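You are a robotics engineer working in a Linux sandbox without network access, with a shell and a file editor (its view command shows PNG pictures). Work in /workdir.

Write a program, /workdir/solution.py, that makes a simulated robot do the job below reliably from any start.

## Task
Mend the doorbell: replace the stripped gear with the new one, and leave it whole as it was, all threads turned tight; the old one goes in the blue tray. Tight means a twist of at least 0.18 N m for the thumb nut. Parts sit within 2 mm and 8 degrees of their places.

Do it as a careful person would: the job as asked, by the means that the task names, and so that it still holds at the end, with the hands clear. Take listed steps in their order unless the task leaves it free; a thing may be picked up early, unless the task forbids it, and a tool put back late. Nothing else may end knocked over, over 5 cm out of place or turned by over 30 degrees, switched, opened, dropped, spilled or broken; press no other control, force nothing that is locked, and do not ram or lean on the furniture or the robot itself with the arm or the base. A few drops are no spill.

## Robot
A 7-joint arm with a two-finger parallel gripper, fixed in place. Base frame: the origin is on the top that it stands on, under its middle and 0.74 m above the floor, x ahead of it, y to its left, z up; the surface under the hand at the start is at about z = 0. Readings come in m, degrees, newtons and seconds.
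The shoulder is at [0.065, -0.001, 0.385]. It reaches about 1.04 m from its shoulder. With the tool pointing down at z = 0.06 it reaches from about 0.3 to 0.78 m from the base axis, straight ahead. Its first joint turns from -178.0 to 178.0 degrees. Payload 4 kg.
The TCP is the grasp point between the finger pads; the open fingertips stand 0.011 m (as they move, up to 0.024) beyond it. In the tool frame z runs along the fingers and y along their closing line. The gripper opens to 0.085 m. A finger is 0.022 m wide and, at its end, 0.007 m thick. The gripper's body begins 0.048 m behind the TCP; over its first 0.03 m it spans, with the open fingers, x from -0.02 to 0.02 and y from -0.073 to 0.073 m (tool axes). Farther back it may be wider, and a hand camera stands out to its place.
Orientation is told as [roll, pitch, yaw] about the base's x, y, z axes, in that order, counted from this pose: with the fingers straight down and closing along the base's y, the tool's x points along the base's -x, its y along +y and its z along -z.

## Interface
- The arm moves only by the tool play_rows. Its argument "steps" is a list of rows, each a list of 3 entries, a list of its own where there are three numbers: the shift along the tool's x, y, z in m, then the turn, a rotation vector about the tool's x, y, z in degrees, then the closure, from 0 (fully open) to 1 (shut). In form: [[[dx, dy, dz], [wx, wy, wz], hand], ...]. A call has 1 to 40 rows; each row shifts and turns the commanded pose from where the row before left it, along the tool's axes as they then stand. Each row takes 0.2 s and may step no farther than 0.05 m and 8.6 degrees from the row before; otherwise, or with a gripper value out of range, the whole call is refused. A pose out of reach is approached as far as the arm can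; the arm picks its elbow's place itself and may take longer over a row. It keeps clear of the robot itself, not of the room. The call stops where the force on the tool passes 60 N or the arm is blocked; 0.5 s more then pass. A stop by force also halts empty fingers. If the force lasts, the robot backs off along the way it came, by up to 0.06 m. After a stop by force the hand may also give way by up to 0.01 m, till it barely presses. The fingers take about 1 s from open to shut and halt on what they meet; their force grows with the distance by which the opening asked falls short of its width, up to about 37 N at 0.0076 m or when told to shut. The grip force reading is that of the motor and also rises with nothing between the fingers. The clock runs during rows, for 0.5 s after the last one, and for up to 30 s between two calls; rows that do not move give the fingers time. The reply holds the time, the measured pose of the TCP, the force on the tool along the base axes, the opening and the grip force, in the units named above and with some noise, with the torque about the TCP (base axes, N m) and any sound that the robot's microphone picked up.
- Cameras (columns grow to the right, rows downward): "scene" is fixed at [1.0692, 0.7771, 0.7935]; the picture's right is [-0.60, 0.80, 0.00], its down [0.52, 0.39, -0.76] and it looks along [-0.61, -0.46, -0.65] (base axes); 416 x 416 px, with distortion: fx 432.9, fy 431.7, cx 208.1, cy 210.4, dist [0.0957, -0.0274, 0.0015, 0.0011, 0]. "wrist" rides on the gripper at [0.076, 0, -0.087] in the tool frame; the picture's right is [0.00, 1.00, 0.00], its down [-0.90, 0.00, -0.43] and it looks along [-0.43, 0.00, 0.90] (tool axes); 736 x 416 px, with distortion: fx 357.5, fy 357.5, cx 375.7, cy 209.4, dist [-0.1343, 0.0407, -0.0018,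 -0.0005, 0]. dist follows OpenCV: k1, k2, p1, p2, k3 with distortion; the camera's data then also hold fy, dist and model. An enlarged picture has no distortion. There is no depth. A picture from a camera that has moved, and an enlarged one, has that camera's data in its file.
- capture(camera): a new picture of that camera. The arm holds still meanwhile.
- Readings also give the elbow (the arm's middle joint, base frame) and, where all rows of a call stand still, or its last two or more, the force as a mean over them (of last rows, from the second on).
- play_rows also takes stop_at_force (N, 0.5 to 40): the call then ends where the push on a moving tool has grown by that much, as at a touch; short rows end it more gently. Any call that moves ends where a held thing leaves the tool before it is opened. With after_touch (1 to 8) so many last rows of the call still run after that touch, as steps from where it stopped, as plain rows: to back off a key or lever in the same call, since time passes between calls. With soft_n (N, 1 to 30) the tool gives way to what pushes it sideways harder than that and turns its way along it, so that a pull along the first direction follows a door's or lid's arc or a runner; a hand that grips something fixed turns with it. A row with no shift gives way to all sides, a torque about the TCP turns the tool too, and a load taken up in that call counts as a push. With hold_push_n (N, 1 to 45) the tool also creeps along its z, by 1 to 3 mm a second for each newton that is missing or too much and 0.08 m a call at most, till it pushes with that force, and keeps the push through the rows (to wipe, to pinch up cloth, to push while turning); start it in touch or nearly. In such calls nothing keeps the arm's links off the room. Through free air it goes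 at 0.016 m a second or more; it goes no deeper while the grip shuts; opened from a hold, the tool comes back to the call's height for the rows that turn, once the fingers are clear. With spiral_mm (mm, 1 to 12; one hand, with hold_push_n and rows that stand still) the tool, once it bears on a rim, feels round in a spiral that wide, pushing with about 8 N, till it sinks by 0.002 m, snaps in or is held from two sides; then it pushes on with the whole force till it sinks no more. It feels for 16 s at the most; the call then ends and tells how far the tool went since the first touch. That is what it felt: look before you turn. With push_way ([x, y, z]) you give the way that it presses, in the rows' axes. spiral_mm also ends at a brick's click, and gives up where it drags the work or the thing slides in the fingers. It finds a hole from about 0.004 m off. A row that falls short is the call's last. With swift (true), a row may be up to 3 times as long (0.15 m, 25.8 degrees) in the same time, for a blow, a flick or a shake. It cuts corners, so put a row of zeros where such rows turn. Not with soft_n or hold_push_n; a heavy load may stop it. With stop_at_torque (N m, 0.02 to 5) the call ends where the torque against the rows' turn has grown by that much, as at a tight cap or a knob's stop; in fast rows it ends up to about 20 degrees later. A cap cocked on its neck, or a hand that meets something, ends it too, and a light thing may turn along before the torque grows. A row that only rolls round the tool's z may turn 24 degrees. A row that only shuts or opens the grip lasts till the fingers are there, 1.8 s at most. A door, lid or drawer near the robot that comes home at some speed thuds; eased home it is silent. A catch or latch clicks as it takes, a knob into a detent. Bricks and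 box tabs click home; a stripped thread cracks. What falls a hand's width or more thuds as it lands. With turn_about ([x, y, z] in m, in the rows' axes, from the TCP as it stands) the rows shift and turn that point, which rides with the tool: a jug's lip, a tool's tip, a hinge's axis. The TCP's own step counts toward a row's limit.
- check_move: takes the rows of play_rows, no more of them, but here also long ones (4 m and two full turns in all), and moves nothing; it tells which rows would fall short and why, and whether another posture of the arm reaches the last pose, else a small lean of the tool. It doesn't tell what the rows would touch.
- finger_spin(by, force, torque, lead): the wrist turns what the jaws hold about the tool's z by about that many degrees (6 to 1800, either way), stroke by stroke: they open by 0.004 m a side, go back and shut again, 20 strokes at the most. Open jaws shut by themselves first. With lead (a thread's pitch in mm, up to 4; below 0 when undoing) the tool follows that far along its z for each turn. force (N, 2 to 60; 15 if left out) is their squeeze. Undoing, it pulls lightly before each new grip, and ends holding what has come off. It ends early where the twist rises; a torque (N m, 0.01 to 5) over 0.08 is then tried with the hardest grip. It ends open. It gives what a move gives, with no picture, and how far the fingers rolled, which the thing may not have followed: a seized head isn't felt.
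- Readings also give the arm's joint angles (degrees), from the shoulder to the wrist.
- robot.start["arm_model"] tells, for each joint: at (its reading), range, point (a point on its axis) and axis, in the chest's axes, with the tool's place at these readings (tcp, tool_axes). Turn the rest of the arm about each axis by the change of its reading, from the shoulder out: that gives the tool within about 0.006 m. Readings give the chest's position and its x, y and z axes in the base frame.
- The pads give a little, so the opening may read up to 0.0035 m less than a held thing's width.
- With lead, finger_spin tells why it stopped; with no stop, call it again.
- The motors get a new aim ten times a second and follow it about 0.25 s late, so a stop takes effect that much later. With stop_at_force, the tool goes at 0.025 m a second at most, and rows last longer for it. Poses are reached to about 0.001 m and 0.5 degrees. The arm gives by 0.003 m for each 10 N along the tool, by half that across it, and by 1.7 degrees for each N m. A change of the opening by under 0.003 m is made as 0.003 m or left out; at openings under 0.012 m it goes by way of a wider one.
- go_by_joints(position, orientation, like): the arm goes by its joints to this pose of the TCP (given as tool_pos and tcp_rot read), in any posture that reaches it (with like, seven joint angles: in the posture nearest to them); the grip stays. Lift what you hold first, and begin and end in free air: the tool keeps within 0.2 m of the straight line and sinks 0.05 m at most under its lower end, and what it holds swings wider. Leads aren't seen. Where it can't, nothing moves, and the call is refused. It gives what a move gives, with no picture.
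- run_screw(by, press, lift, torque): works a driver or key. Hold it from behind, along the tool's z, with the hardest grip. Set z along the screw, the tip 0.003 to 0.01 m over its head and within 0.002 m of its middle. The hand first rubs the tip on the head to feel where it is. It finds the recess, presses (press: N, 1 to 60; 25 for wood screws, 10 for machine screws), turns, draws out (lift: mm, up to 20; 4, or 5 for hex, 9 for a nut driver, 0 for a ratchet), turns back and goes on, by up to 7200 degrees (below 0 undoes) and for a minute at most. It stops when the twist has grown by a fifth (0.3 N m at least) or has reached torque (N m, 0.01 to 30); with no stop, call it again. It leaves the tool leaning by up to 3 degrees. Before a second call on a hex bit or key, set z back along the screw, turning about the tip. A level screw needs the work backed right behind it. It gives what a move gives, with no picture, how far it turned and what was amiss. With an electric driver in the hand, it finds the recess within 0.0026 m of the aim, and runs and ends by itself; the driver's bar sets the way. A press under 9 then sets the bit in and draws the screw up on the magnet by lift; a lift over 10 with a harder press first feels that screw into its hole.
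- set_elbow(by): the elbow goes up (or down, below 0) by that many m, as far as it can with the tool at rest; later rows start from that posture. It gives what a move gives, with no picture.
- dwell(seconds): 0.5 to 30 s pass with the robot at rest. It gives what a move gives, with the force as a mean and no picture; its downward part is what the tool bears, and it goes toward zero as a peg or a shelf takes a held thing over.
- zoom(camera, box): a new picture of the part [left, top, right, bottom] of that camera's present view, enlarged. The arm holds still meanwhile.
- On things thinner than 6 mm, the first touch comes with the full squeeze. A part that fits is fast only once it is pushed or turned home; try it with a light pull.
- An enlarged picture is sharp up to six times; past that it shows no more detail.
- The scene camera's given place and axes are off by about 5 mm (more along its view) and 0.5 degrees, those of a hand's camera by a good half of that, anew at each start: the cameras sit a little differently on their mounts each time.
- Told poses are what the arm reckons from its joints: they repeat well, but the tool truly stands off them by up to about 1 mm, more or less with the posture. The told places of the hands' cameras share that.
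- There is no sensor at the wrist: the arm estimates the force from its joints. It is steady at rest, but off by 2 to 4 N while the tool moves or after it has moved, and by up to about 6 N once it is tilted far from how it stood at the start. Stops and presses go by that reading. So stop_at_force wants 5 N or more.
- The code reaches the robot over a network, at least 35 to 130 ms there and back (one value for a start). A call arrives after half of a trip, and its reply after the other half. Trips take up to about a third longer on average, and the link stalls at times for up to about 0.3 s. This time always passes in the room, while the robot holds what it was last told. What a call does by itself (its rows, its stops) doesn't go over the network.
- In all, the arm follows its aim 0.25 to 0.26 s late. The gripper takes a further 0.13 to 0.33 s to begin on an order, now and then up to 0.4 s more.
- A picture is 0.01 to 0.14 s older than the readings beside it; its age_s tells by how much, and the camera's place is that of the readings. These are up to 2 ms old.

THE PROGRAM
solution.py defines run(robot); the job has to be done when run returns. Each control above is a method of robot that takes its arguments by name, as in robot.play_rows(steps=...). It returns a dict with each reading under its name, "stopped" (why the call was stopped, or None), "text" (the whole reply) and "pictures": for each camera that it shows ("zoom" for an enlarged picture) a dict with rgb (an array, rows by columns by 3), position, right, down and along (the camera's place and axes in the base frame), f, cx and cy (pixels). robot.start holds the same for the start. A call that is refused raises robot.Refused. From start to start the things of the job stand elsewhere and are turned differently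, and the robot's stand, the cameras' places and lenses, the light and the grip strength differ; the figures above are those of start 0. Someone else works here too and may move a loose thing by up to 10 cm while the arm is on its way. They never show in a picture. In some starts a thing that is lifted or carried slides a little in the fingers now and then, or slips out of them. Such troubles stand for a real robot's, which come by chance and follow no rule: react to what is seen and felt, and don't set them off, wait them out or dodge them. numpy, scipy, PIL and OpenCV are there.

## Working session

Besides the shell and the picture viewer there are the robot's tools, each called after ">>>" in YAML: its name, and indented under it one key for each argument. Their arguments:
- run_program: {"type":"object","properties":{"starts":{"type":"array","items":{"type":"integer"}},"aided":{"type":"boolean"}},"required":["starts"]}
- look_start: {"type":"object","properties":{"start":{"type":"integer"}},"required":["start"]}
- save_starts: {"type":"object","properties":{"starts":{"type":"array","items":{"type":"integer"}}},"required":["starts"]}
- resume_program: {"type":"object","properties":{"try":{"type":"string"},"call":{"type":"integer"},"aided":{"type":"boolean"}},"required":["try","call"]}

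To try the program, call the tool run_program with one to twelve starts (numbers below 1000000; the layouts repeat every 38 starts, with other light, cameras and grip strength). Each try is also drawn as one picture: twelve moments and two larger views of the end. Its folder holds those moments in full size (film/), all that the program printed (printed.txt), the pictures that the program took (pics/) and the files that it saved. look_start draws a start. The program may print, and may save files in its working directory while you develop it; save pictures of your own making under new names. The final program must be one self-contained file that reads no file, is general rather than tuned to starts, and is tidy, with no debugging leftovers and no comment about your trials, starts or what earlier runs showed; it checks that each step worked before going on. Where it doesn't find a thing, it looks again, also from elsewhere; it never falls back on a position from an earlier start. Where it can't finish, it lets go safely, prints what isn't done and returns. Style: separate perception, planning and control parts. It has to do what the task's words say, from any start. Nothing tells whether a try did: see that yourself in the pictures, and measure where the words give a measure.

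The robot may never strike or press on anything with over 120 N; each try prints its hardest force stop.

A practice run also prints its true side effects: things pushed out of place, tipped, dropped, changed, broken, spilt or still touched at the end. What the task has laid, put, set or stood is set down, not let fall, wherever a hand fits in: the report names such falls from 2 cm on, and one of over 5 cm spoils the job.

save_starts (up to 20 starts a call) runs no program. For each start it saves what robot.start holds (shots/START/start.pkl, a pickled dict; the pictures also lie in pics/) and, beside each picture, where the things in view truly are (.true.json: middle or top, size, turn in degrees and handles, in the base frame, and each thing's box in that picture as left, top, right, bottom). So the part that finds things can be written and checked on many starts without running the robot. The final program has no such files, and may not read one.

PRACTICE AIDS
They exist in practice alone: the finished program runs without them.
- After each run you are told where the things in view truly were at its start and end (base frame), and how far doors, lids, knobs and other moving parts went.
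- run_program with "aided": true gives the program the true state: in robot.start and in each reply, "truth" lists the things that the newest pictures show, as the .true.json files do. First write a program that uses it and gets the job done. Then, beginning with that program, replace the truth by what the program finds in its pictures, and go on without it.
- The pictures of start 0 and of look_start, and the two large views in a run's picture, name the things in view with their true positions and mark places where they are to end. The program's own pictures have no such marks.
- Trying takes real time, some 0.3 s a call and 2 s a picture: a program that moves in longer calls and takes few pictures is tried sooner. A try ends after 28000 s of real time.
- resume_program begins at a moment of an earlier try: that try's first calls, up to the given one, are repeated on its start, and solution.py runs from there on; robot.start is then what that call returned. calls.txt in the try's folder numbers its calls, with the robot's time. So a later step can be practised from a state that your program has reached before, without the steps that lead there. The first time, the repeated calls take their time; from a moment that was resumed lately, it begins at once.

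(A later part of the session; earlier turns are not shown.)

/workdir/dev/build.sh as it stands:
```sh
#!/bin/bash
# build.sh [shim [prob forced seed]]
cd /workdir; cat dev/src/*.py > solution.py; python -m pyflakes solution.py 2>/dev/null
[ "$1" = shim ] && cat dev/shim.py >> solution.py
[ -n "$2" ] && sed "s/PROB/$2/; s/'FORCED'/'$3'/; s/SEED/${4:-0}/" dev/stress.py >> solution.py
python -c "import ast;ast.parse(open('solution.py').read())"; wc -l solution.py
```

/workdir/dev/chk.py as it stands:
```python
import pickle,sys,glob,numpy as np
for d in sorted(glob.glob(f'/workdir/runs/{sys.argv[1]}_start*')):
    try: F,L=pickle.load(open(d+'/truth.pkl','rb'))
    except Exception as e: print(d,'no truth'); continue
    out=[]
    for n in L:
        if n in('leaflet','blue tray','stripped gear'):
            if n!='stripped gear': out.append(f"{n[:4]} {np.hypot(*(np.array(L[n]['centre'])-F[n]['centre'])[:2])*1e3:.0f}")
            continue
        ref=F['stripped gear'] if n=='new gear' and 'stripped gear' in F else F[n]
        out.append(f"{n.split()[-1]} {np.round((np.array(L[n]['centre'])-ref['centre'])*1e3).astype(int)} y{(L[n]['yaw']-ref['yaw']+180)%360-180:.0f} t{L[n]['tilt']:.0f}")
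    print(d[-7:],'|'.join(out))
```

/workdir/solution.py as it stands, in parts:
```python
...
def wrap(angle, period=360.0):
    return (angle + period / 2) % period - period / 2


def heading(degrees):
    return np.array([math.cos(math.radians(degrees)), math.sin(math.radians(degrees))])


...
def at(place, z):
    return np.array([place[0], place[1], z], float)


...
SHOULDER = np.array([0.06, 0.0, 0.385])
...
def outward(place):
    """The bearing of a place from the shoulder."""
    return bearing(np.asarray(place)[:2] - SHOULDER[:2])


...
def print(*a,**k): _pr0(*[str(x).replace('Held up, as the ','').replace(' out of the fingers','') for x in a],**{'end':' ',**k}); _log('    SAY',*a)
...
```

>>> run_program:
  starts: [238,239,240,241,242,243,244,245]
  aided: true

```text
start 238: the program crashed; ended at 0 s after 0 calls; force stops 0; side effects: none; picture: runs/053_start238/film.png
truly, at the start (base frame, m): new gear middle [0.687, -0.348, 0.004], turned -108.0 degrees; brass gong middle [0.566, -0.127, 0.059], turned 135.0 degrees; thumb nut middle [0.566, -0.127, 0.094], turned 135.0 degrees; scrap top [0.389, 0.021, 0.004], turned 131.0 degrees; blue tray middle [0.389, 0.021, 0.013], turned 131.0 degrees; leaflet middle [0.292, -0.223, 0.133], turned 118.0 degrees
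truly, at the end (base frame, m): new gear middle [0.687, -0.348, 0.004], turned -108.0 degrees; brass gong middle [0.566, -0.127, 0.059], turned 135.0 degrees; thumb nut middle [0.566, -0.127, 0.094], turned 135.0 degrees; scrap top [0.389, 0.021, 0.004], turned 131.0 degrees; blue tray middle [0.389, 0.021, 0.013], turned 131.0 degrees; leaflet middle [0.292, -0.223, 0.133], turned 118.0 degrees
Traceback (most recent call last):
  File "solution.py", line 1949, in <module>
    _ST={'rng':None,'done':set()}; _P=float('0.15'); _FORCED=float('')
                                                             ~~~~~^^^^
ValueError: could not convert string to float: ''

start 239: the program crashed; ended at 0 s after 0 calls; force stops 0; side effects: none; picture: runs/053_start239/film.png
truly, at the start (base frame, m): new gear middle [0.629, 0.358, 0.004], turned -5.0 degrees; brass gong middle [0.49, 0.41, 0.059], turned -180.0 degrees; thumb nut middle [0.49, 0.41, 0.094], turned -180.0 degrees; scrap top [0.26, 0.39, 0.004], turned 176.0 degrees; leaflet middle [0.465, 0.074, 0.133], turned 178.0 degrees
truly, at the end (base frame, m): new gear middle [0.629, 0.358, 0.004], turned -5.0 degrees; brass gong middle [0.49, 0.41, 0.059], turned -180.0 degrees; thumb nut middle [0.49, 0.41, 0.094], turned -180.0 degrees; scrap top [0.26, 0.39, 0.004], turned 176.0 degrees; leaflet middle [0.465, 0.074, 0.133], turned 178.0 degrees
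Traceback (most recent call last):
  File "solution.py", line 1949, in <module>
    _ST={'rng':None,'done':set()}; _P=float('0.15'); _FORCED=float('')
                                                             ~~~~~^^^^
ValueError: could not convert string to float: ''

start 240: the program crashed; ended at 0 s after 0 calls; force stops 0; side effects: none; picture: runs/053_start240/film.png
truly, at the start (base frame, m): new gear middle [0.741, -0.31, 0.004], turned 134.0 degrees; brass gong middle [0.601, -0.163, 0.059], turned 135.0 degrees; thumb nut middle [0.601, -0.163, 0.094], turned 135.0 degrees; scrap top [0.424, -0.014, 0.004], turned 131.0 degrees; leaflet middle [0.392, -0.272, 0.133], turned 136.0 degrees; blue tray middle [0.424, -0.014, 0.013], turned 131.0 degrees
truly, at the end (base frame, m): new gear middle [0.741, -0.31, 0.004], turned 134.0 degrees; brass gong middle [0.601, -0.163, 0.059], turned 135.0 degrees; thumb nut middle [0.601, -0.163, 0.094], turned 135.0 degrees; scrap top [0.424, -0.014, 0.004], turned 131.0 degrees; leaflet middle [0.392, -0.272, 0.133], turned 136.0 degrees; blue tray middle [0.424, -0.014, 0.013], turned 131.0 degrees
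Traceback (most recent call last):
  File "solution.py", line 1949, in <module>
    _ST={'rng':None,'done':set()}; _P=float('0.15'); _FORCED=float('')
                                                             ~~~~~^^^^
ValueError: could not convert string to float: ''

start 241: the program crashed; ended at 0 s after 0 calls; force stops 0; side effects: none; picture: runs/053_start241/film.png
truly, at the start (base frame, m): new gear middle [0.833, -0.397, 0.004], turned 130.0 degrees; brass gong middle [0.601, -0.163, 0.059], turned 135.0 degrees; thumb nut middle [0.601, -0.163, 0.094], turned 135.0 degrees; scrap top [0.424, -0.014, 0.004], turned 131.0 degrees; blue tray middle [0.424, -0.014, 0.013], turned 131.0 degrees; leaflet middle [0.351, -0.283, 0.133], turned 152.0 degrees
truly, at the end (base frame, m): new gear middle [0.833, -0.397, 0.004], turned 130.0 degrees; brass gong middle [0.601, -0.163, 0.059], turned 135.0 degrees; thumb nut middle [0.601, -0.163, 0.094], turned 135.0 degrees; scrap top [0.424, -0.014, 0.004], turned 131.0 degrees; blue tray middle [0.424, -0.014, 0.013], turned 131.0 degrees; leaflet middle [0.351, -0.283, 0.133], turned 152.0 degrees
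Traceback (most recent call last):
  File "solution.py", line 1949, in <module>
    _ST={'rng':None,'done':set()}; _P=float('0.15'); _FORCED=float('')
                                                             ~~~~~^^^^
ValueError: could not convert string to float: ''

start 242: the program crashed; ended at 0 s after 0 calls; force stops 0; side effects: none; picture: runs/053_start242/film.png
truly, at the start (base frame, m): new gear middle [0.729, -0.137, 0.004], turned -159.0 degrees; brass gong middle [0.53, -0.021, 0.059], turned 135.0 degrees; thumb nut middle [0.53, -0.021, 0.094], turned 135.0 degrees; scrap top [0.354, 0.127, 0.004], turned 131.0 degrees; leaflet middle [0.384, -0.169, 0.133], turned 137.0 degrees
truly, at the end (base frame, m): new gear middle [0.729, -0.137, 0.004], turned -159.0 degrees; brass gong middle [0.53, -0.021, 0.059], turned 135.0 degrees; thumb nut middle [0.53, -0.021, 0.094], turned 135.0 degrees; scrap top [0.354, 0.127, 0.004], turned 131.0 degrees; leaflet middle [0.384, -0.169, 0.133], turned 137.0 degrees
Traceback (most recent call last):
  File "solution.py", line 1949, in <module>
    _ST={'rng':None,'done':set()}; _P=float('0.15'); _FORCED=float('')
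                                                             ~~~~~^^^^
ValueError: could not convert string to float: ''

start 243: the program crashed; ended at 0 s after 0 calls; force stops 0; side effects: none; picture: runs/053_start243/film.png
truly, at the start (base frame, m): new gear middle [0.769, 0.445, 0.004], turned -123.0 degrees; brass gong middle [0.49, 0.41, 0.059], turned -180.0 degrees; thumb nut middle [0.49, 0.41, 0.094], turned -180.0 degrees; scrap top [0.26, 0.39, 0.004], turned 176.0 degrees; blue tray middle [0.26, 0.39, 0.013], turned 176.0 degrees; maple block middle [-0.044, 0.465, 0.01], turned -90.0 degrees; walnut strip middle [-0.036, 0.31, 0.01], turned -89.0 degrees; maple block middle [-0.116, 0.465, 0.01], turned -89.0 degrees; walnut strip middle [-0.089, 0.31, 0.01], turned -89.0 degrees
truly, at the end (base frame, m): new gear middle [0.769, 0.445, 0.004], turned -123.0 degrees; brass gong middle [0.49, 0.41, 0.059], turned -180.0 degrees; thumb nut middle [0.49, 0.41, 0.094], turned -180.0 degrees; scrap top [0.26, 0.39, 0.004], turned 176.0 degrees; blue tray middle [0.26, 0.39, 0.013], turned 176.0 degrees; maple block middle [-0.044, 0.465, 0.01], turned -90.0 degrees; walnut strip middle [-0.036, 0.31, 0.01], turned -89.0 degrees; maple block middle [-0.116, 0.465, 0.01], turned -89.0 degrees; walnut strip middle [-0.089, 0.31, 0.01], turned -89.0 degrees
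Traceback (most recent call last):
  File "solution.py", line 1949, in <module>
    _ST={'rng':None,'done':set()}; _P=float('0.15'); _FORCED=float('')
                                                             ~~~~~^^^^
ValueError: could not convert string to float: ''

start 244: the program crashed; ended at 0 s after 0 calls; force stops 0; side effects: none; picture: runs/053_start244/film.png
truly, at the start (base frame, m): new gear middle [0.628, -0.27, 0.004], turned -113.0 degrees; brass gong middle [0.566, -0.127, 0.059], turned 135.0 degrees; thumb nut middle [0.566, -0.127, 0.094], turned 135.0 degrees; scrap top [0.389, 0.021, 0.004], turned 131.0 degrees; leaflet middle [0.327, -0.317, 0.133], turned 122.0 degrees
truly, at the end (base frame, m): new gear middle [0.628, -0.27, 0.004], turned -113.0 degrees; brass gong middle [0.566, -0.127, 0.059], turned 135.0 degrees; thumb nut middle [0.566, -0.127, 0.094], turned 135.0 degrees; scrap top [0.389, 0.021, 0.004], turned 131.0 degrees; leaflet middle [0.327, -0.317, 0.133], turned 122.0 degrees
Traceback (most recent call last):
  File "solution.py", line 1949, in <module>
    _ST={'rng':None,'done':set()}; _P=float('0.15'); _FORCED=float('')
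                                                             ~~~~~^^^^
ValueError: could not convert string to float: ''

start 245: the program crashed; ended at 0 s after 0 calls; force stops 0; side effects: none; picture: runs/053_start245/film.png
truly, at the start (base frame, m): new gear middle [0.761, 0.352, 0.004], turned 36.0 degrees; brass gong middle [0.59, 0.41, 0.059], turned -180.0 degrees; thumb nut middle [0.59, 0.41, 0.094], turned -180.0 degrees; scrap top [0.36, 0.39, 0.004], turned 176.0 degrees; leaflet middle [0.496, 0.121, 0.133], turned 159.0 degrees
truly, at the end (base frame, m): new gear middle [0.761, 0.352, 0.004], turned 36.0 degrees; brass gong middle [0.59, 0.41, 0.059], turned -180.0 degrees; thumb nut middle [0.59, 0.41, 0.094], turned -180.0 degrees; scrap top [0.36, 0.39, 0.004], turned 176.0 degrees; leaflet middle [0.496, 0.121, 0.133], turned 159.0 degrees
Traceback (most recent call last):
  File "solution.py", line 1949, in <module>
    _ST={'rng':None,'done':set()}; _P=float('0.15'); _FORCED=float('')
                                                             ~~~~~^^^^
ValueError: could not convert string to float: ''
```

```bash
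cd /workdir && dev/build.sh shim 0.15 0 7; python -c "
import runpy; runpy.run_path('solution.py'); print('loads')"; rm -f log.txt
```

```text
1983 solution.py
loads
```

>>> run_program:
  starts: [238,239,240,241,242,243,244,245]
  aided: true

```text
start 238: the program ran to its end; ended at 665 s after 345 calls; force stops 0; side effects: none; picture: runs/054_start238/film.png
truly, at the start (base frame, m): new gear middle [0.687, -0.348, 0.004], turned -108.0 degrees; brass gong middle [0.566, -0.127, 0.059], turned 135.0 degrees; thumb nut middle [0.566, -0.127, 0.094], turned 135.0 degrees; scrap top [0.389, 0.021, 0.004], turned 131.0 degrees; blue tray middle [0.389, 0.021, 0.013], turned 131.0 degrees; leaflet middle [0.292, -0.223, 0.133], turned 118.0 degrees
truly, at the end (base frame, m): brass gong middle [0.565, -0.128, 0.059], turned 134.0 degrees; thumb nut middle [0.566, -0.127, 0.094], turned -16.0 degrees; stripped gear middle [0.39, 0.023, 0.008], turned -152.0 degrees; scrap top [0.389, 0.021, 0.004], turned 131.0 degrees; leaflet middle [0.292, -0.223, 0.133], turned 118.0 degrees; blue tray middle [0.389, 0.021, 0.013], turned 131.0 degrees
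[L striker]striker slipped. The doorbell is mended.

start 239: the program ran to its end; ended at 817 s after 435 calls; force stops 0; side effects: none; picture: runs/054_start239/film.png
truly, at the start (base frame, m): new gear middle [0.629, 0.358, 0.004], turned -5.0 degrees; brass gong middle [0.49, 0.41, 0.059], turned -180.0 degrees; thumb nut middle [0.49, 0.41, 0.094], turned -180.0 degrees; scrap top [0.26, 0.39, 0.004], turned 176.0 degrees; leaflet middle [0.465, 0.074, 0.133], turned 178.0 degrees
truly, at the end (base frame, m): brass gong middle [0.489, 0.411, 0.059], turned 154.0 degrees; thumb nut middle [0.49, 0.41, 0.094], turned -1.0 degrees; stripped gear middle [0.259, 0.393, 0.008], turned -107.0 degrees; scrap top [0.26, 0.39, 0.004], turned 176.0 degrees; blue tray middle [0.26, 0.39, 0.013], turned 176.0 degrees; leaflet middle [0.465, 0.074, 0.133], turned 178.0 degrees
[L gong]gong slipped. [L gear]stripped gear slipped. [L pinion]pinion slipped. [N gong]gong slipped. The doorbell is mended.

start 240: the program ran to its end; ended at 681 s after 352 calls; force stops 0; side effects: none; picture: runs/054_start240/film.png
truly, at the start (base frame, m): new gear middle [0.741, -0.31, 0.004], turned 134.0 degrees; brass gong middle [0.601, -0.163, 0.059], turned 135.0 degrees; thumb nut middle [0.601, -0.163, 0.094], turned 135.0 degrees; scrap top [0.424, -0.014, 0.004], turned 131.0 degrees; leaflet middle [0.392, -0.272, 0.133], turned 136.0 degrees; blue tray middle [0.424, -0.014, 0.013], turned 131.0 degrees
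truly, at the end (base frame, m): brass gong middle [0.601, -0.163, 0.059], turned 135.0 degrees; thumb nut middle [0.601, -0.163, 0.094], turned -48.0 degrees; stripped gear middle [0.426, -0.014, 0.008], turned -149.0 degrees; scrap top [0.424, -0.014, 0.004], turned 131.0 degrees; leaflet middle [0.392, -0.272, 0.133], turned 136.0 degrees; blue tray middle [0.424, -0.014, 0.013], turned 131.0 degrees
The doorbell is mended.

start 241: the program ran to its end; ended at 869 s after 458 calls; force stops 0; side effects: none; picture: runs/054_start241/film.png
truly, at the start (base frame, m): new gear middle [0.833, -0.397, 0.004], turned 130.0 degrees; brass gong middle [0.601, -0.163, 0.059], turned 135.0 degrees; thumb nut middle [0.601, -0.163, 0.094], turned 135.0 degrees; scrap top [0.424, -0.014, 0.004], turned 131.0 degrees; blue tray middle [0.424, -0.014, 0.013], turned 131.0 degrees; leaflet middle [0.351, -0.283, 0.133], turned 152.0 degrees
truly, at the end (base frame, m): brass gong middle [0.601, -0.162, 0.059], turned 46.0 degrees; thumb nut middle [0.601, -0.163, 0.094], turned 162.0 degrees; stripped gear middle [0.42, -0.012, 0.008], turned -149.0 degrees; scrap top [0.416, -0.011, 0.004], turned 133.0 degrees; leaflet middle [0.351, -0.284, 0.133], turned 152.0 degrees; blue tray middle [0.416, -0.011, 0.013], turned 133.0 degrees
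[N nut]thumb nut slipped. [N gong]gong slipped. The doorbell is mended.

start 242: the program ran to its end; ended at 822 s after 433 calls; force stops 0; side effects: none; picture: runs/054_start242/film.png
truly, at the start (base frame, m): new gear middle [0.729, -0.137, 0.004], turned -159.0 degrees; brass gong middle [0.53, -0.021, 0.059], turned 135.0 degrees; thumb nut middle [0.53, -0.021, 0.094], turned 135.0 degrees; scrap top [0.354, 0.127, 0.004], turned 131.0 degrees; leaflet middle [0.384, -0.169, 0.133], turned 137.0 degrees
truly, at the end (base frame, m): brass gong middle [0.53, -0.021, 0.059], turned -79.0 degrees; thumb nut middle [0.53, -0.021, 0.094], turned -47.0 degrees; stripped gear middle [0.355, 0.128, 0.008], turned -152.0 degrees; scrap top [0.354, 0.127, 0.004], turned 131.0 degrees; leaflet middle [0.384, -0.169, 0.133], turned 137.0 degrees; blue tray middle [0.354, 0.127, 0.013], turned 131.0 degrees
[N nut]thumb nut slipped. [N gong]gong slipped. [N striker]striker slipped. [N nut]thumb nut slipped. The doorbell is mended.

start 243: the program ran to its end; ended at 945 s after 478 calls; force stops 0; side effects: none; picture: runs/054_start243/film.png
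truly, at the start (base frame, m): new gear middle [0.769, 0.445, 0.004], turned -123.0 degrees; brass gong middle [0.49, 0.41, 0.059], turned -180.0 degrees; thumb nut middle [0.49, 0.41, 0.094], turned -180.0 degrees; scrap top [0.26, 0.39, 0.004], turned 176.0 degrees; blue tray middle [0.26, 0.39, 0.013], turned 176.0 degrees; maple block middle [-0.044, 0.465, 0.01], turned -90.0 degrees; walnut strip middle [-0.036, 0.31, 0.01], turned -89.0 degrees; maple block middle [-0.116, 0.465, 0.01], turned -89.0 degrees; walnut strip middle [-0.089, 0.31, 0.01], turned -89.0 degrees
truly, at the end (base frame, m): brass gong middle [0.49, 0.41, 0.059], turned 147.0 degrees; thumb nut middle [0.49, 0.41, 0.094], turned 90.0 degrees; stripped gear middle [0.26, 0.39, 0.008], turned -104.0 degrees; scrap top [0.26, 0.39, 0.004], turned 176.0 degrees; blue tray middle [0.26, 0.39, 0.013], turned 176.0 degrees; leaflet middle [0.345, 0.077, 0.133], turned 174.0 degrees
[N nut]thumb nut slipped. [N gong]gong slipped. The doorbell is mended.

start 244: the program ran to its end; ended at 728 s after 378 calls; force stops 0; side effects: none; picture: runs/054_start244/film.png
truly, at the start (base frame, m): new gear middle [0.628, -0.27, 0.004], turned -113.0 degrees; brass gong middle [0.566, -0.127, 0.059], turned 135.0 degrees; thumb nut middle [0.566, -0.127, 0.094], turned 135.0 degrees; scrap top [0.389, 0.021, 0.004], turned 131.0 degrees; leaflet middle [0.327, -0.317, 0.133], turned 122.0 degrees
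truly, at the end (base frame, m): brass gong middle [0.565, -0.128, 0.059], turned 132.0 degrees; thumb nut middle [0.566, -0.127, 0.094], turned -19.0 degrees; stripped gear middle [0.39, 0.021, 0.008], turned -149.0 degrees; scrap top [0.389, 0.021, 0.004], turned 131.0 degrees; blue tray middle [0.389, 0.021, 0.013], turned 131.0 degrees; leaflet middle [0.327, -0.317, 0.133], turned 122.0 degrees
[L gong]gong slipped. [N gear]new gear slipped. [L nut]thumb nut slipped. The doorbell is mended.

start 245: the program ran to its end; ended at 890 s after 456 calls; force stops 0; side effects: none; picture: runs/054_start245/film.png
truly, at the start (base frame, m): new gear middle [0.761, 0.352, 0.004], turned 36.0 degrees; brass gong middle [0.59, 0.41, 0.059], turned -180.0 degrees; thumb nut middle [0.59, 0.41, 0.094], turned -180.0 degrees; scrap top [0.36, 0.39, 0.004], turned 176.0 degrees; leaflet middle [0.496, 0.121, 0.133], turned 159.0 degrees
truly, at the end (base frame, m): brass gong middle [0.59, 0.411, 0.059], turned 179.0 degrees; thumb nut middle [0.59, 0.41, 0.094], turned 31.0 degrees; stripped gear middle [0.36, 0.389, 0.008], turned -104.0 degrees; scrap top [0.36, 0.39, 0.004], turned 176.0 degrees; blue tray middle [0.36, 0.39, 0.013], turned 176.0 degrees; leaflet middle [0.496, 0.121, 0.133], turned 159.0 degrees
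[N gear]stripped gear slipped. [N pinion]pinion slipped. [L striker]striker slipped. [N gong]gong slipped. The doorbell is mended.
```

```bash
cd /workdir && python dev/chk.py 054; rm -rf dev/src_v8; cp -r dev/src dev/src_v8; dev/build.sh; cp solution.py dev/final_c.py; awk 'length>100' solution.py | wc -l; grep -n "open(['\"]\|pickle\|truth\|import os" solution.py
```

```text
tart238 gear [0 1 0] y0 t0|gong [-1 -1  0] y-1 t0|nut [0 0 0] y-151 t0|blue 0|leaf 0|pinion [0 0 0] y0 t0|striker [0 0 0] y-180 t0
tart239 gear [-1  0  0] y90 t0|gong [-1  1  0] y-26 t0|nut [0 0 0] y179 t0|leaf 0|blue 0|pinion [0 0 0] y-89 t0|striker [0 1 0] y-179 t0
tart240 gear [0 0 0] y0 t0|gong [0 0 0] y0 t0|nut [0 0 0] y177 t0|leaf 0|blue 0|pinion [0 0 0] y0 t0|striker [1 0 0] y0 t0|square [0 0 0] y0 t0
tart241 gear [0 0 0] y-90 t0|gong [0 1 0] y-89 t0|nut [0 0 0] y27 t0|blue 9|leaf 1|pinion [0 1 0] y0 t0|striker [0 1 0] y0 t0
tart242 gear [ 0 -1  0] y0 t0|gong [0 0 0] y146 t0|nut [0 0 0] y178 t0|leaf 0|blue 0|pinion [0 0 0] y0 t0|striker [0 0 0] y0 t0
tart243 gear [0 0 0] y0 t0|gong [0 0 0] y-33 t0|nut [0 0 0] y-90 t0|blue 0|leaf 0|pinion [0 0 0] y0 t0|striker [1 0 0] y0 t0
tart244 gear [0 0 0] y90 t180|gong [-1 -1  0] y-3 t0|nut [0 0 0] y-154 t0|leaf 0|blue 0|pinion [-1  0  0] y0 t0|striker [-1  0  0] y0 t0
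tart245 gear [1 0 0] y-180 t0|gong [0 1 0] y-1 t0|nut [0 0 0] y-149 t0|leaf 0|blue 0|pinion [0 0 0] y-90 t0|striker [1 0 0] y0 t0
1892 solution.py
0
```

>>> run_program:
  starts: [246,247,248,249,250,251,252,253]

```text
start 246: the program ran to its end; ended at 570 s after 305 calls; force stops 0; side effects: none; picture: runs/055_start246/film.png
truly, at the start (base frame, m): new gear middle [0.588, -0.095, 0.004], turned 132.0 degrees; brass gong middle [0.495, -0.127, 0.059], turned 135.0 degrees; thumb nut middle [0.495, -0.127, 0.094], turned 135.0 degrees; scrap top [0.318, 0.021, 0.004], turned 131.0 degrees; leaflet middle [0.354, -0.361, 0.133], turned 127.0 degrees
truly, at the end (base frame, m): brass gong middle [0.495, -0.128, 0.059], turned 135.0 degrees; thumb nut middle [0.495, -0.127, 0.094], turned -18.0 degrees; stripped gear middle [0.318, 0.022, 0.008], turned -150.0 degrees; scrap top [0.318, 0.021, 0.004], turned 131.0 degrees; leaflet middle [0.354, -0.361, 0.133], turned 127.0 degrees; blue tray middle [0.318, 0.021, 0.013], turned 131.0 degrees
The doorbell is mended.

start 247: the program ran to its end; ended at 530 s after 225 calls; force stops 0; side effects: none; picture: runs/055_start247/film.png
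truly, at the start (base frame, m): new gear middle [0.768, -0.128, 0.004], turned 38.0 degrees; brass gong middle [0.636, -0.127, 0.059], turned 135.0 degrees; thumb nut middle [0.636, -0.127, 0.094], turned 135.0 degrees; scrap top [0.46, 0.021, 0.004], turned 131.0 degrees; leaflet middle [0.435, -0.284, 0.133], turned 135.0 degrees; blue tray middle [0.46, 0.021, 0.013], turned 131.0 degrees
truly, at the end (base frame, m): new gear middle [0.599, 0.047, 0.004], turned 38.0 degrees; steel pinion middle [0.636, -0.127, 0.039], turned 135.0 degrees; red striker middle [0.564, -0.05, 0.008], turned 47.0 degrees; brass gong middle [0.54, 0.119, 0.023], turned 134.0 degrees; thumb nut middle [0.696, -0.268, 0.012], turned -136.0 degrees; stripped gear middle [0.657, -0.148, 0.031], turned 135.0 degrees; scrap top [0.46, 0.021, 0.004], turned 131.0 degrees; blue tray middle [0.46, 0.021, 0.013], turned 131.0 degrees; leaflet middle [0.435, -0.284, 0.133], turned 135.0 degrees
Held up, as the striker slipped out of the fingers.
Stopped, as the striker wasn't found within reach.
Not done: take off the striker; take off the pinion; lay in the tray the stripped gear; put on the new gear; put on the pinion; put on the striker; put on the gong; screw on the thumb nut

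start 248: the program ran to its end; ended at 331 s after 167 calls; force stops 0; side effects: none; picture: runs/055_start248/film.png
truly, at the start (base frame, m): new gear middle [0.256, -0.555, 0.004], turned -91.0 degrees; brass gong middle [0.26, -0.39, 0.059], turned 90.0 degrees; thumb nut middle [0.26, -0.39, 0.094], turned 90.0 degrees; scrap top [0.24, -0.16, 0.004], turned 86.0 degrees; leaflet middle [0.031, -0.4, 0.133], turned 81.0 degrees
truly, at the end (base frame, m): new gear middle [0.256, -0.555, 0.004], turned -91.0 degrees; steel pinion middle [0.358, -0.239, 0.012], turned 90.0 degrees; red striker middle [0.343, -0.617, 0.005], turned -180.0 degrees; brass gong middle [0.214, -0.66, 0.023], turned 89.0 degrees; thumb nut middle [0.315, -0.525, 0.012], turned -177.0 degrees; stripped gear middle [0.241, -0.159, 0.008], turned 166.0 degrees; scrap top [0.24, -0.16, 0.004], turned 86.0 degrees; blue tray middle [0.24, -0.16, 0.013], turned 86.0 degrees
Stopped, as it found no way there; nothing moved.
Not done: lay in the tray the stripped gear; put on the new gear; put on the pinion; put on the striker; put on the gong; screw on the thumb nut

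start 249: the program ran to its end; ended at 729 s after 386 calls; force stops 0; side effects: none; picture: runs/055_start249/film.png
truly, at the start (base frame, m): new gear middle [0.78, -0.009, 0.004], turned 65.0 degrees; brass gong middle [0.495, 0.085, 0.059], turned 135.0 degrees; thumb nut middle [0.495, 0.085, 0.094], turned 135.0 degrees; scrap top [0.318, 0.233, 0.004], turned 131.0 degrees; leaflet middle [0.354, -0.06, 0.133], turned 138.0 degrees
truly, at the end (base frame, m): brass gong middle [0.495, 0.084, 0.059], turned 135.0 degrees; thumb nut middle [0.495, 0.085, 0.094], turned -17.0 degrees; stripped gear middle [0.318, 0.234, 0.008], turned -152.0 degrees; scrap top [0.318, 0.233, 0.004], turned 131.0 degrees; leaflet middle [0.354, -0.06, 0.133], turned 138.0 degrees; blue tray middle [0.318, 0.233, 0.013], turned 131.0 degrees
Held up, as the thumb nut slipped out of the fingers.
Held up, as the striker slipped out of the fingers.
The doorbell is mended.

start 250: the program ran to its end; ended at 611 s after 317 calls; force stops 0; side effects: none; picture: runs/055_start250/film.png
truly, at the start (base frame, m): new gear middle [0.761, -0.103, 0.004], turned -87.0 degrees; brass gong middle [0.566, 0.014, 0.059], turned 135.0 degrees; thumb nut middle [0.566, 0.014, 0.094], turned 135.0 degrees; scrap top [0.389, 0.163, 0.004], turned 131.0 degrees; leaflet middle [0.493, -0.193, 0.133], turned 138.0 degrees
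truly, at the end (base frame, m): brass gong middle [0.565, 0.014, 0.059], turned 135.0 degrees; thumb nut middle [0.566, 0.014, 0.094], turned -75.0 degrees; stripped gear middle [0.39, 0.166, 0.008], turned -152.0 degrees; scrap top [0.389, 0.163, 0.004], turned 131.0 degrees; leaflet middle [0.493, -0.193, 0.133], turned 138.0 degrees; blue tray middle [0.389, 0.163, 0.013], turned 131.0 degrees
The doorbell is mended.

start 251: the program ran to its end; ended at 610 s after 324 calls; force stops 0; side effects: none; picture: runs/055_start251/film.png
truly, at the start (base frame, m): new gear middle [0.786, -0.151, 0.004], turned 26.0 degrees; brass gong middle [0.636, -0.127, 0.059], turned 135.0 degrees; thumb nut middle [0.636, -0.127, 0.094], turned 135.0 degrees; scrap top [0.46, 0.021, 0.004], turned 131.0 degrees; maple block middle [0.298, 0.289, 0.01], turned -135.0 degrees; maple block middle [0.247, 0.34, 0.01], turned -134.0 degrees; walnut strip middle [0.194, 0.174, 0.01], turned -135.0 degrees; blue tray middle [0.46, 0.021, 0.013], turned 131.0 degrees; maple block middle [0.196, 0.391, 0.01], turned -135.0 degrees; walnut strip middle [0.156, 0.211, 0.01], turned -134.0 degrees; walnut strip middle [0.119, 0.249, 0.01], turned -134.0 degrees; maple block middle [0.145, 0.442, 0.01], turned -134.0 degrees
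truly, at the end (base frame, m): brass gong middle [0.636, -0.127, 0.059], turned 135.0 degrees; thumb nut middle [0.636, -0.127, 0.094], turned -46.0 degrees; stripped gear middle [0.461, 0.022, 0.008], turned -152.0 degrees; scrap top [0.46, 0.021, 0.004], turned 131.0 degrees; leaflet middle [0.489, -0.291, 0.133], turned 134.0 degrees; blue tray middle [0.46, 0.021, 0.013], turned 131.0 degrees
The doorbell is mended.

start 252: the program ran to its end; ended at 747 s after 382 calls; force stops 0; side effects: none; picture: runs/055_start252/film.png
truly, at the start (base frame, m): new gear middle [0.851, -0.267, 0.004], turned -35.0 degrees; brass gong middle [0.636, -0.127, 0.059], turned 135.0 degrees; thumb nut middle [0.636, -0.127, 0.094], turned 135.0 degrees; scrap top [0.46, 0.021, 0.004], turned 131.0 degrees; leaflet middle [0.376, -0.343, 0.133], turned 138.0 degrees
truly, at the end (base frame, m): brass gong middle [0.637, -0.127, 0.059], turned -98.0 degrees; thumb nut middle [0.636, -0.127, 0.094], turned -18.0 degrees; stripped gear middle [0.461, 0.02, 0.008], turned -150.0 degrees; scrap top [0.46, 0.021, 0.004], turned 131.0 degrees; blue tray middle [0.46, 0.021, 0.013], turned 131.0 degrees; leaflet middle [0.376, -0.343, 0.133], turned 138.0 degrees
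Held up, as the gong slipped out of the fingers.
The doorbell is mended.

start 253: the program ran to its end; ended at 570 s after 301 calls; force stops 0; side effects: none; picture: runs/055_start253/film.png
truly, at the start (base frame, m): new gear middle [0.72, 0.196, 0.004], turned 86.0 degrees; brass gong middle [0.59, 0.41, 0.059], turned -180.0 degrees; thumb nut middle [0.59, 0.41, 0.094], turned -180.0 degrees; scrap top [0.36, 0.39, 0.004], turned 176.0 degrees; blue tray middle [0.36, 0.39, 0.013], turned 176.0 degrees; leaflet middle [0.44, 0.059, 0.133], turned 166.0 degrees; walnut strip middle [0.064, 0.31, 0.01], turned -89.0 degrees
truly, at the end (base frame, m): brass gong middle [0.589, 0.411, 0.059], turned 180.0 degrees; thumb nut middle [0.59, 0.41, 0.094], turned 23.0 degrees; stripped gear middle [0.361, 0.392, 0.008], turned -107.0 degrees; scrap top [0.36, 0.39, 0.004], turned 176.0 degrees; blue tray middle [0.36, 0.39, 0.013], turned 176.0 degrees; leaflet middle [0.44, 0.059, 0.133], turned 166.0 degrees
The doorbell is mended.
```

```bash
cd /workdir; cat dev/sheet.py; ls runs/055_start247/pics | grep png | tr '\n' ' '; tail -8 runs/055_start248/calls.txt; grep -n "" runs/055_start247/calls.txt | sed -n '105,140p' | cut -d: -f2 | tr '\n' ';'
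```

```text
import sys,cv2,glob,numpy as np
d=sys.argv[1]; a,b=int(sys.argv[2]),int(sys.argv[3]); out=sys.argv[4] if len(sys.argv)>4 else 'dev/a.png'
fs=[f for f in sorted(glob.glob(d+'/pics/*.png')) if a<=int(f.split('/')[-1].split('_')[0])<=b]
ims=[]
for f in fs:
    im=cv2.resize(cv2.imread(f),(368,208)); cv2.putText(im,f.split('/')[-1][:-4],(4,16),0,0.55,(0,255,255),2); ims.append(im)
while len(ims)%4: ims.append(np.zeros_like(ims[0]))
cv2.imwrite(out,np.vstack([np.hstack(ims[i:i+4]) for i in range(0,len(ims),4)]))
000_scene.png 000_wrist.png 002_wrist.png 004_wrist.png 007_wrist.png 009_wrist.png 011_wrist.png 015_zoom.png 017_zoom.png 020_zoom.png 022_wrist.png 024_wrist.png 027_wrist.png 029_wrist.png 032_wrist.png 034_zoom.png 037_zoom.png 039_zoom.png 043_zoom.png 046_zoom.png 053_zoom.png 058_zoom.png 064_zoom.png 126_zoom.png 132_zoom.png 134_zoom.png 136_zoom.png 143_zoom.png 146_zoom.png 152_zoom.png 155_zoom.png 157_zoom.png 163_zoom.png 171_wrist.png 173_wrist.png 175_wrist.png 177_wrist.png 179_wrist.png 182_zoom.png 184_zoom.png 186_zoom.png 189_wrist.png 193_wrist.png 195_wrist.png 197_wrist.png 200_wrist.png 202_zoom.png 204_zoom.png 206_zoom.png 209_wrist.png 211_wrist.png 213_wrist.png 215_wrist.png 217_wrist.png 219_zoom.png 221_zoom.png 224_zoom.png 227_wrist.png 229_wrist.png 231_wrist.png 233_wrist.png 235_wrist.png 237_zoom.png 239_zoom.png 242_zoom.png 247_wrist.png 249_wrist.png 251_wrist.png 253_wrist.png 255_wrist.png 257_zoom.png 260_zoom.png 262_zoom.png 159 318.2 s play_rows
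160 321.6 s play_rows
161 322.8 s play_rows
162 323.9 s play_rows
163 324.0 s zoom
164 327.6 s play_rows
165 329.0 s play_rows
166 331.2 s play_rows
105 214.2 s play_rows;106 214.3 s zoom;107 218.9 s play_rows;108 218.9 s zoom;109 220.6 s play_rows;110 220.7 s zoom;111 221.5 s play_rows;112 222.3 s play_rows;113 223.1 s play_rows;114 225.3 s play_rows;115 226.7 s play_rows;116 226.8 s zoom;117 231.0 s play_rows;118 235.5 s play_rows;119 235.5 s zoom;120 236.5 s play_rows;121 240.0 s play_rows;122 241.2 s play_rows;123 242.0 s play_rows;124 242.1 s zoom;125 244.3 s play_rows;126 245.6 s play_rows;127 245.7 s zoom;128 249.3 s play_rows;129 249.4 s zoom;130 250.2 s play_rows;131 251.0 s play_rows;132 254.8 s play_rows;133 256.2 s play_rows;134 256.3 s zoom;135 260.4 s play_rows;136 263.0 s play_rows;137 264.4 s play_rows;138 266.5 s play_rows;139 268.3 s play_rows;140 271.1 s play_rows;
```

View /workdir/runs/055_start247/film.png

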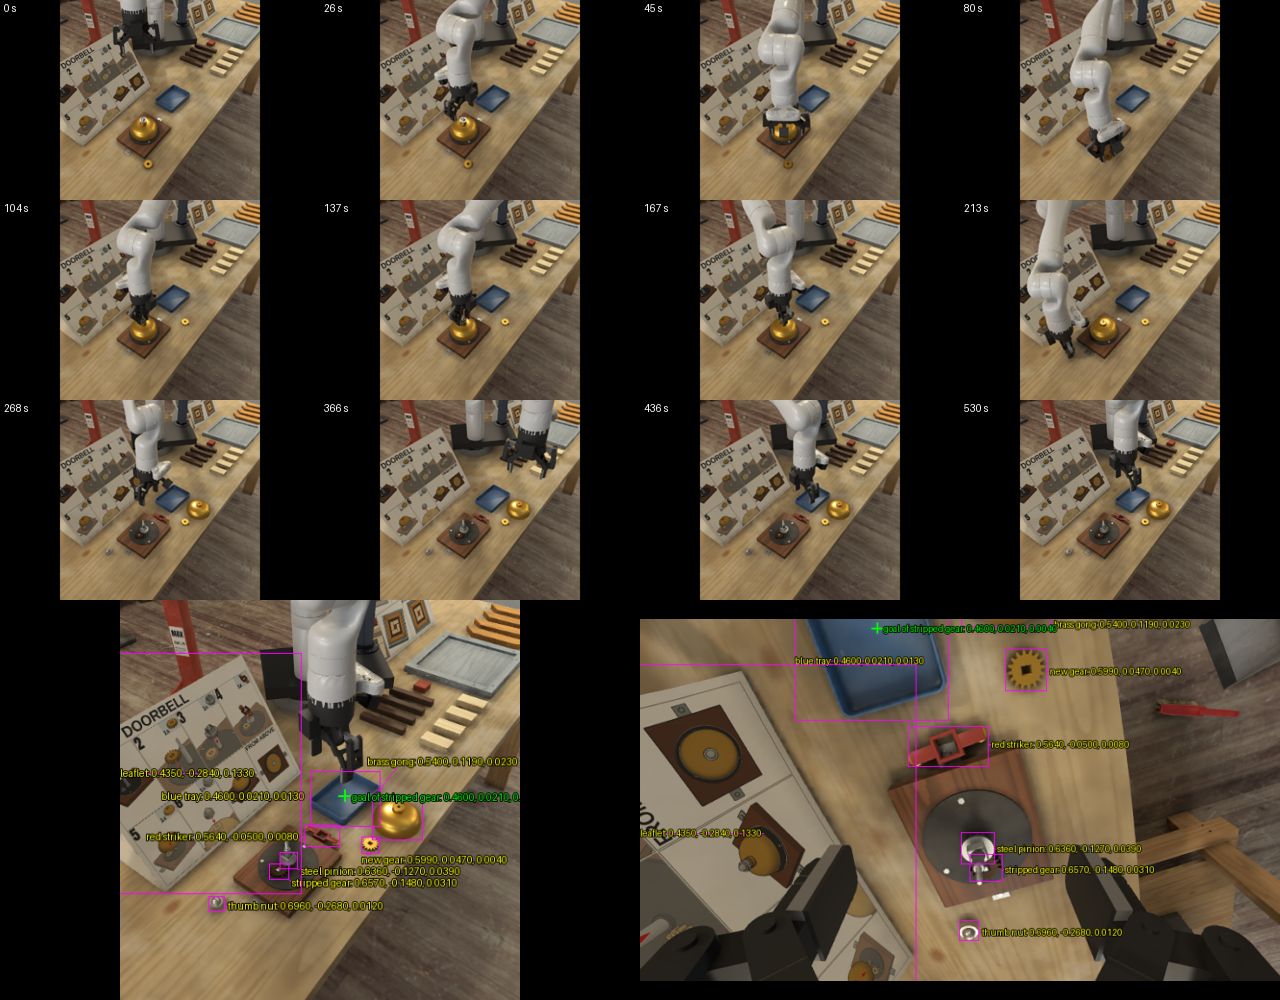

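View /workdir/runs/055_start248/film.png

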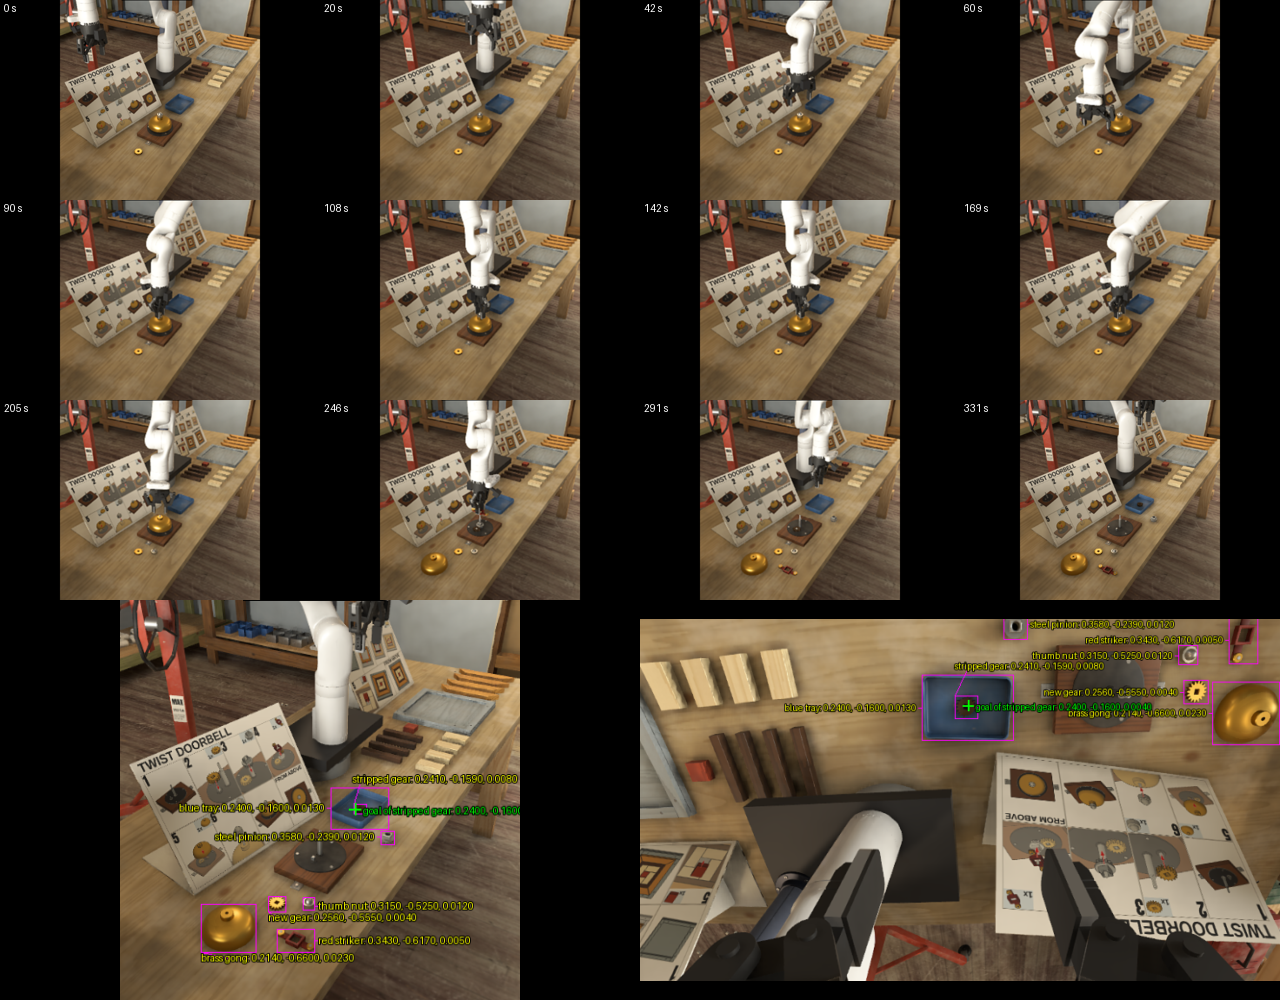

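```bash
cd /workdir && cat dev/src/0*.py dev/src/1*.py dev/src/2*.py dev/src/3*.py dev/src/4*.py > solution.py; cat >> solution.py <<'E'
def run(robot):
    s=robot.start
    print({k:s[k] for k in ('tool_pos','tcp_rot','elbow','joint angles')})
    p=np.array(s['tool_pos'])
    r=robot.play_rows(steps=[[[0,0,-0.04],[0,0,0],0.5]]*8); print({k:r[k] for k in ('tool_pos','tcp_rot','elbow','joint angles')})
    o=outward(p)
    for d in (0.0,0.32,0.36,0.42,0.5):
        place=at(SHOULDER[:2]+d*heading(o),0.42) if d else at(p,0.42)
        try:
            r=robot.go_by_joints(position=place.tolist(),orientation=[0,0,wrap(o+180)],like=[o,20,0,90,0,70,0]); print(d,{k:r[k] for k in ('tool_pos','tcp_rot','elbow','joint angles')}); break
        except robot.Refused as e: print(d,e)
E
python dev/sheet.py runs/055_start247 171 224
```

```text
(no output)
```

>>> resume_program:
  try: "runs/055_start248"
  call: 163
  aided: true

```text
start 248: the program ran to its end; ended at 333 s after 3 calls; force stops 0; side effects: none; picture: runs/056_start248/film.png
truly, at the start (base frame, m): new gear middle [0.256, -0.555, 0.004], turned -91.0 degrees; brass gong middle [0.26, -0.39, 0.059], turned 90.0 degrees; thumb nut middle [0.26, -0.39, 0.094], turned 90.0 degrees; scrap top [0.24, -0.16, 0.004], turned 86.0 degrees; leaflet middle [0.031, -0.4, 0.133], turned 81.0 degrees
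truly, at the end (base frame, m): new gear middle [0.256, -0.555, 0.004], turned -91.0 degrees; steel pinion middle [0.358, -0.239, 0.012], turned 90.0 degrees; red striker middle [0.343, -0.617, 0.005], turned -180.0 degrees; brass gong middle [0.214, -0.66, 0.023], turned 89.0 degrees; thumb nut middle [0.315, -0.525, 0.012], turned -177.0 degrees; stripped gear middle [0.241, -0.159, 0.008], turned 166.0 degrees; scrap top [0.24, -0.16, 0.004], turned 86.0 degrees; blue tray middle [0.24, -0.16, 0.013], turned 86.0 degrees
{'tool_pos': [0.2412, -0.1588, 0.075], 'tcp_rot': [0.2, 0.1, 177.1], 'elbow': [0.187, -0.286, 0.6671], 'joint angles': [-64.9, 48.4, -32.6, 144.7, 108.4, 25.2, -71.2]}
{'tool_pos': [0.2419, -0.1579, 0.3946], 'tcp_rot': [0.0, -0.1, 177.4], 'elbow': [-0.0581, -0.0999, 0.7761], 'joint angles': [-134.3, 22.3, -115.4, 114.6, 20.7, 76.4, 9.4]}
0.0 it found no way there; nothing moved
0.32 {'tool_pos': [0.3005, -0.211, 0.4205], 'tcp_rot': [-0.1, -0.1, 138.8], 'elbow': [0.0621, -0.021, 0.8049], 'joint angles': [-66.9, 3.1, -26.7, 101.1, 1.4, 76.2, -1.3]}
```

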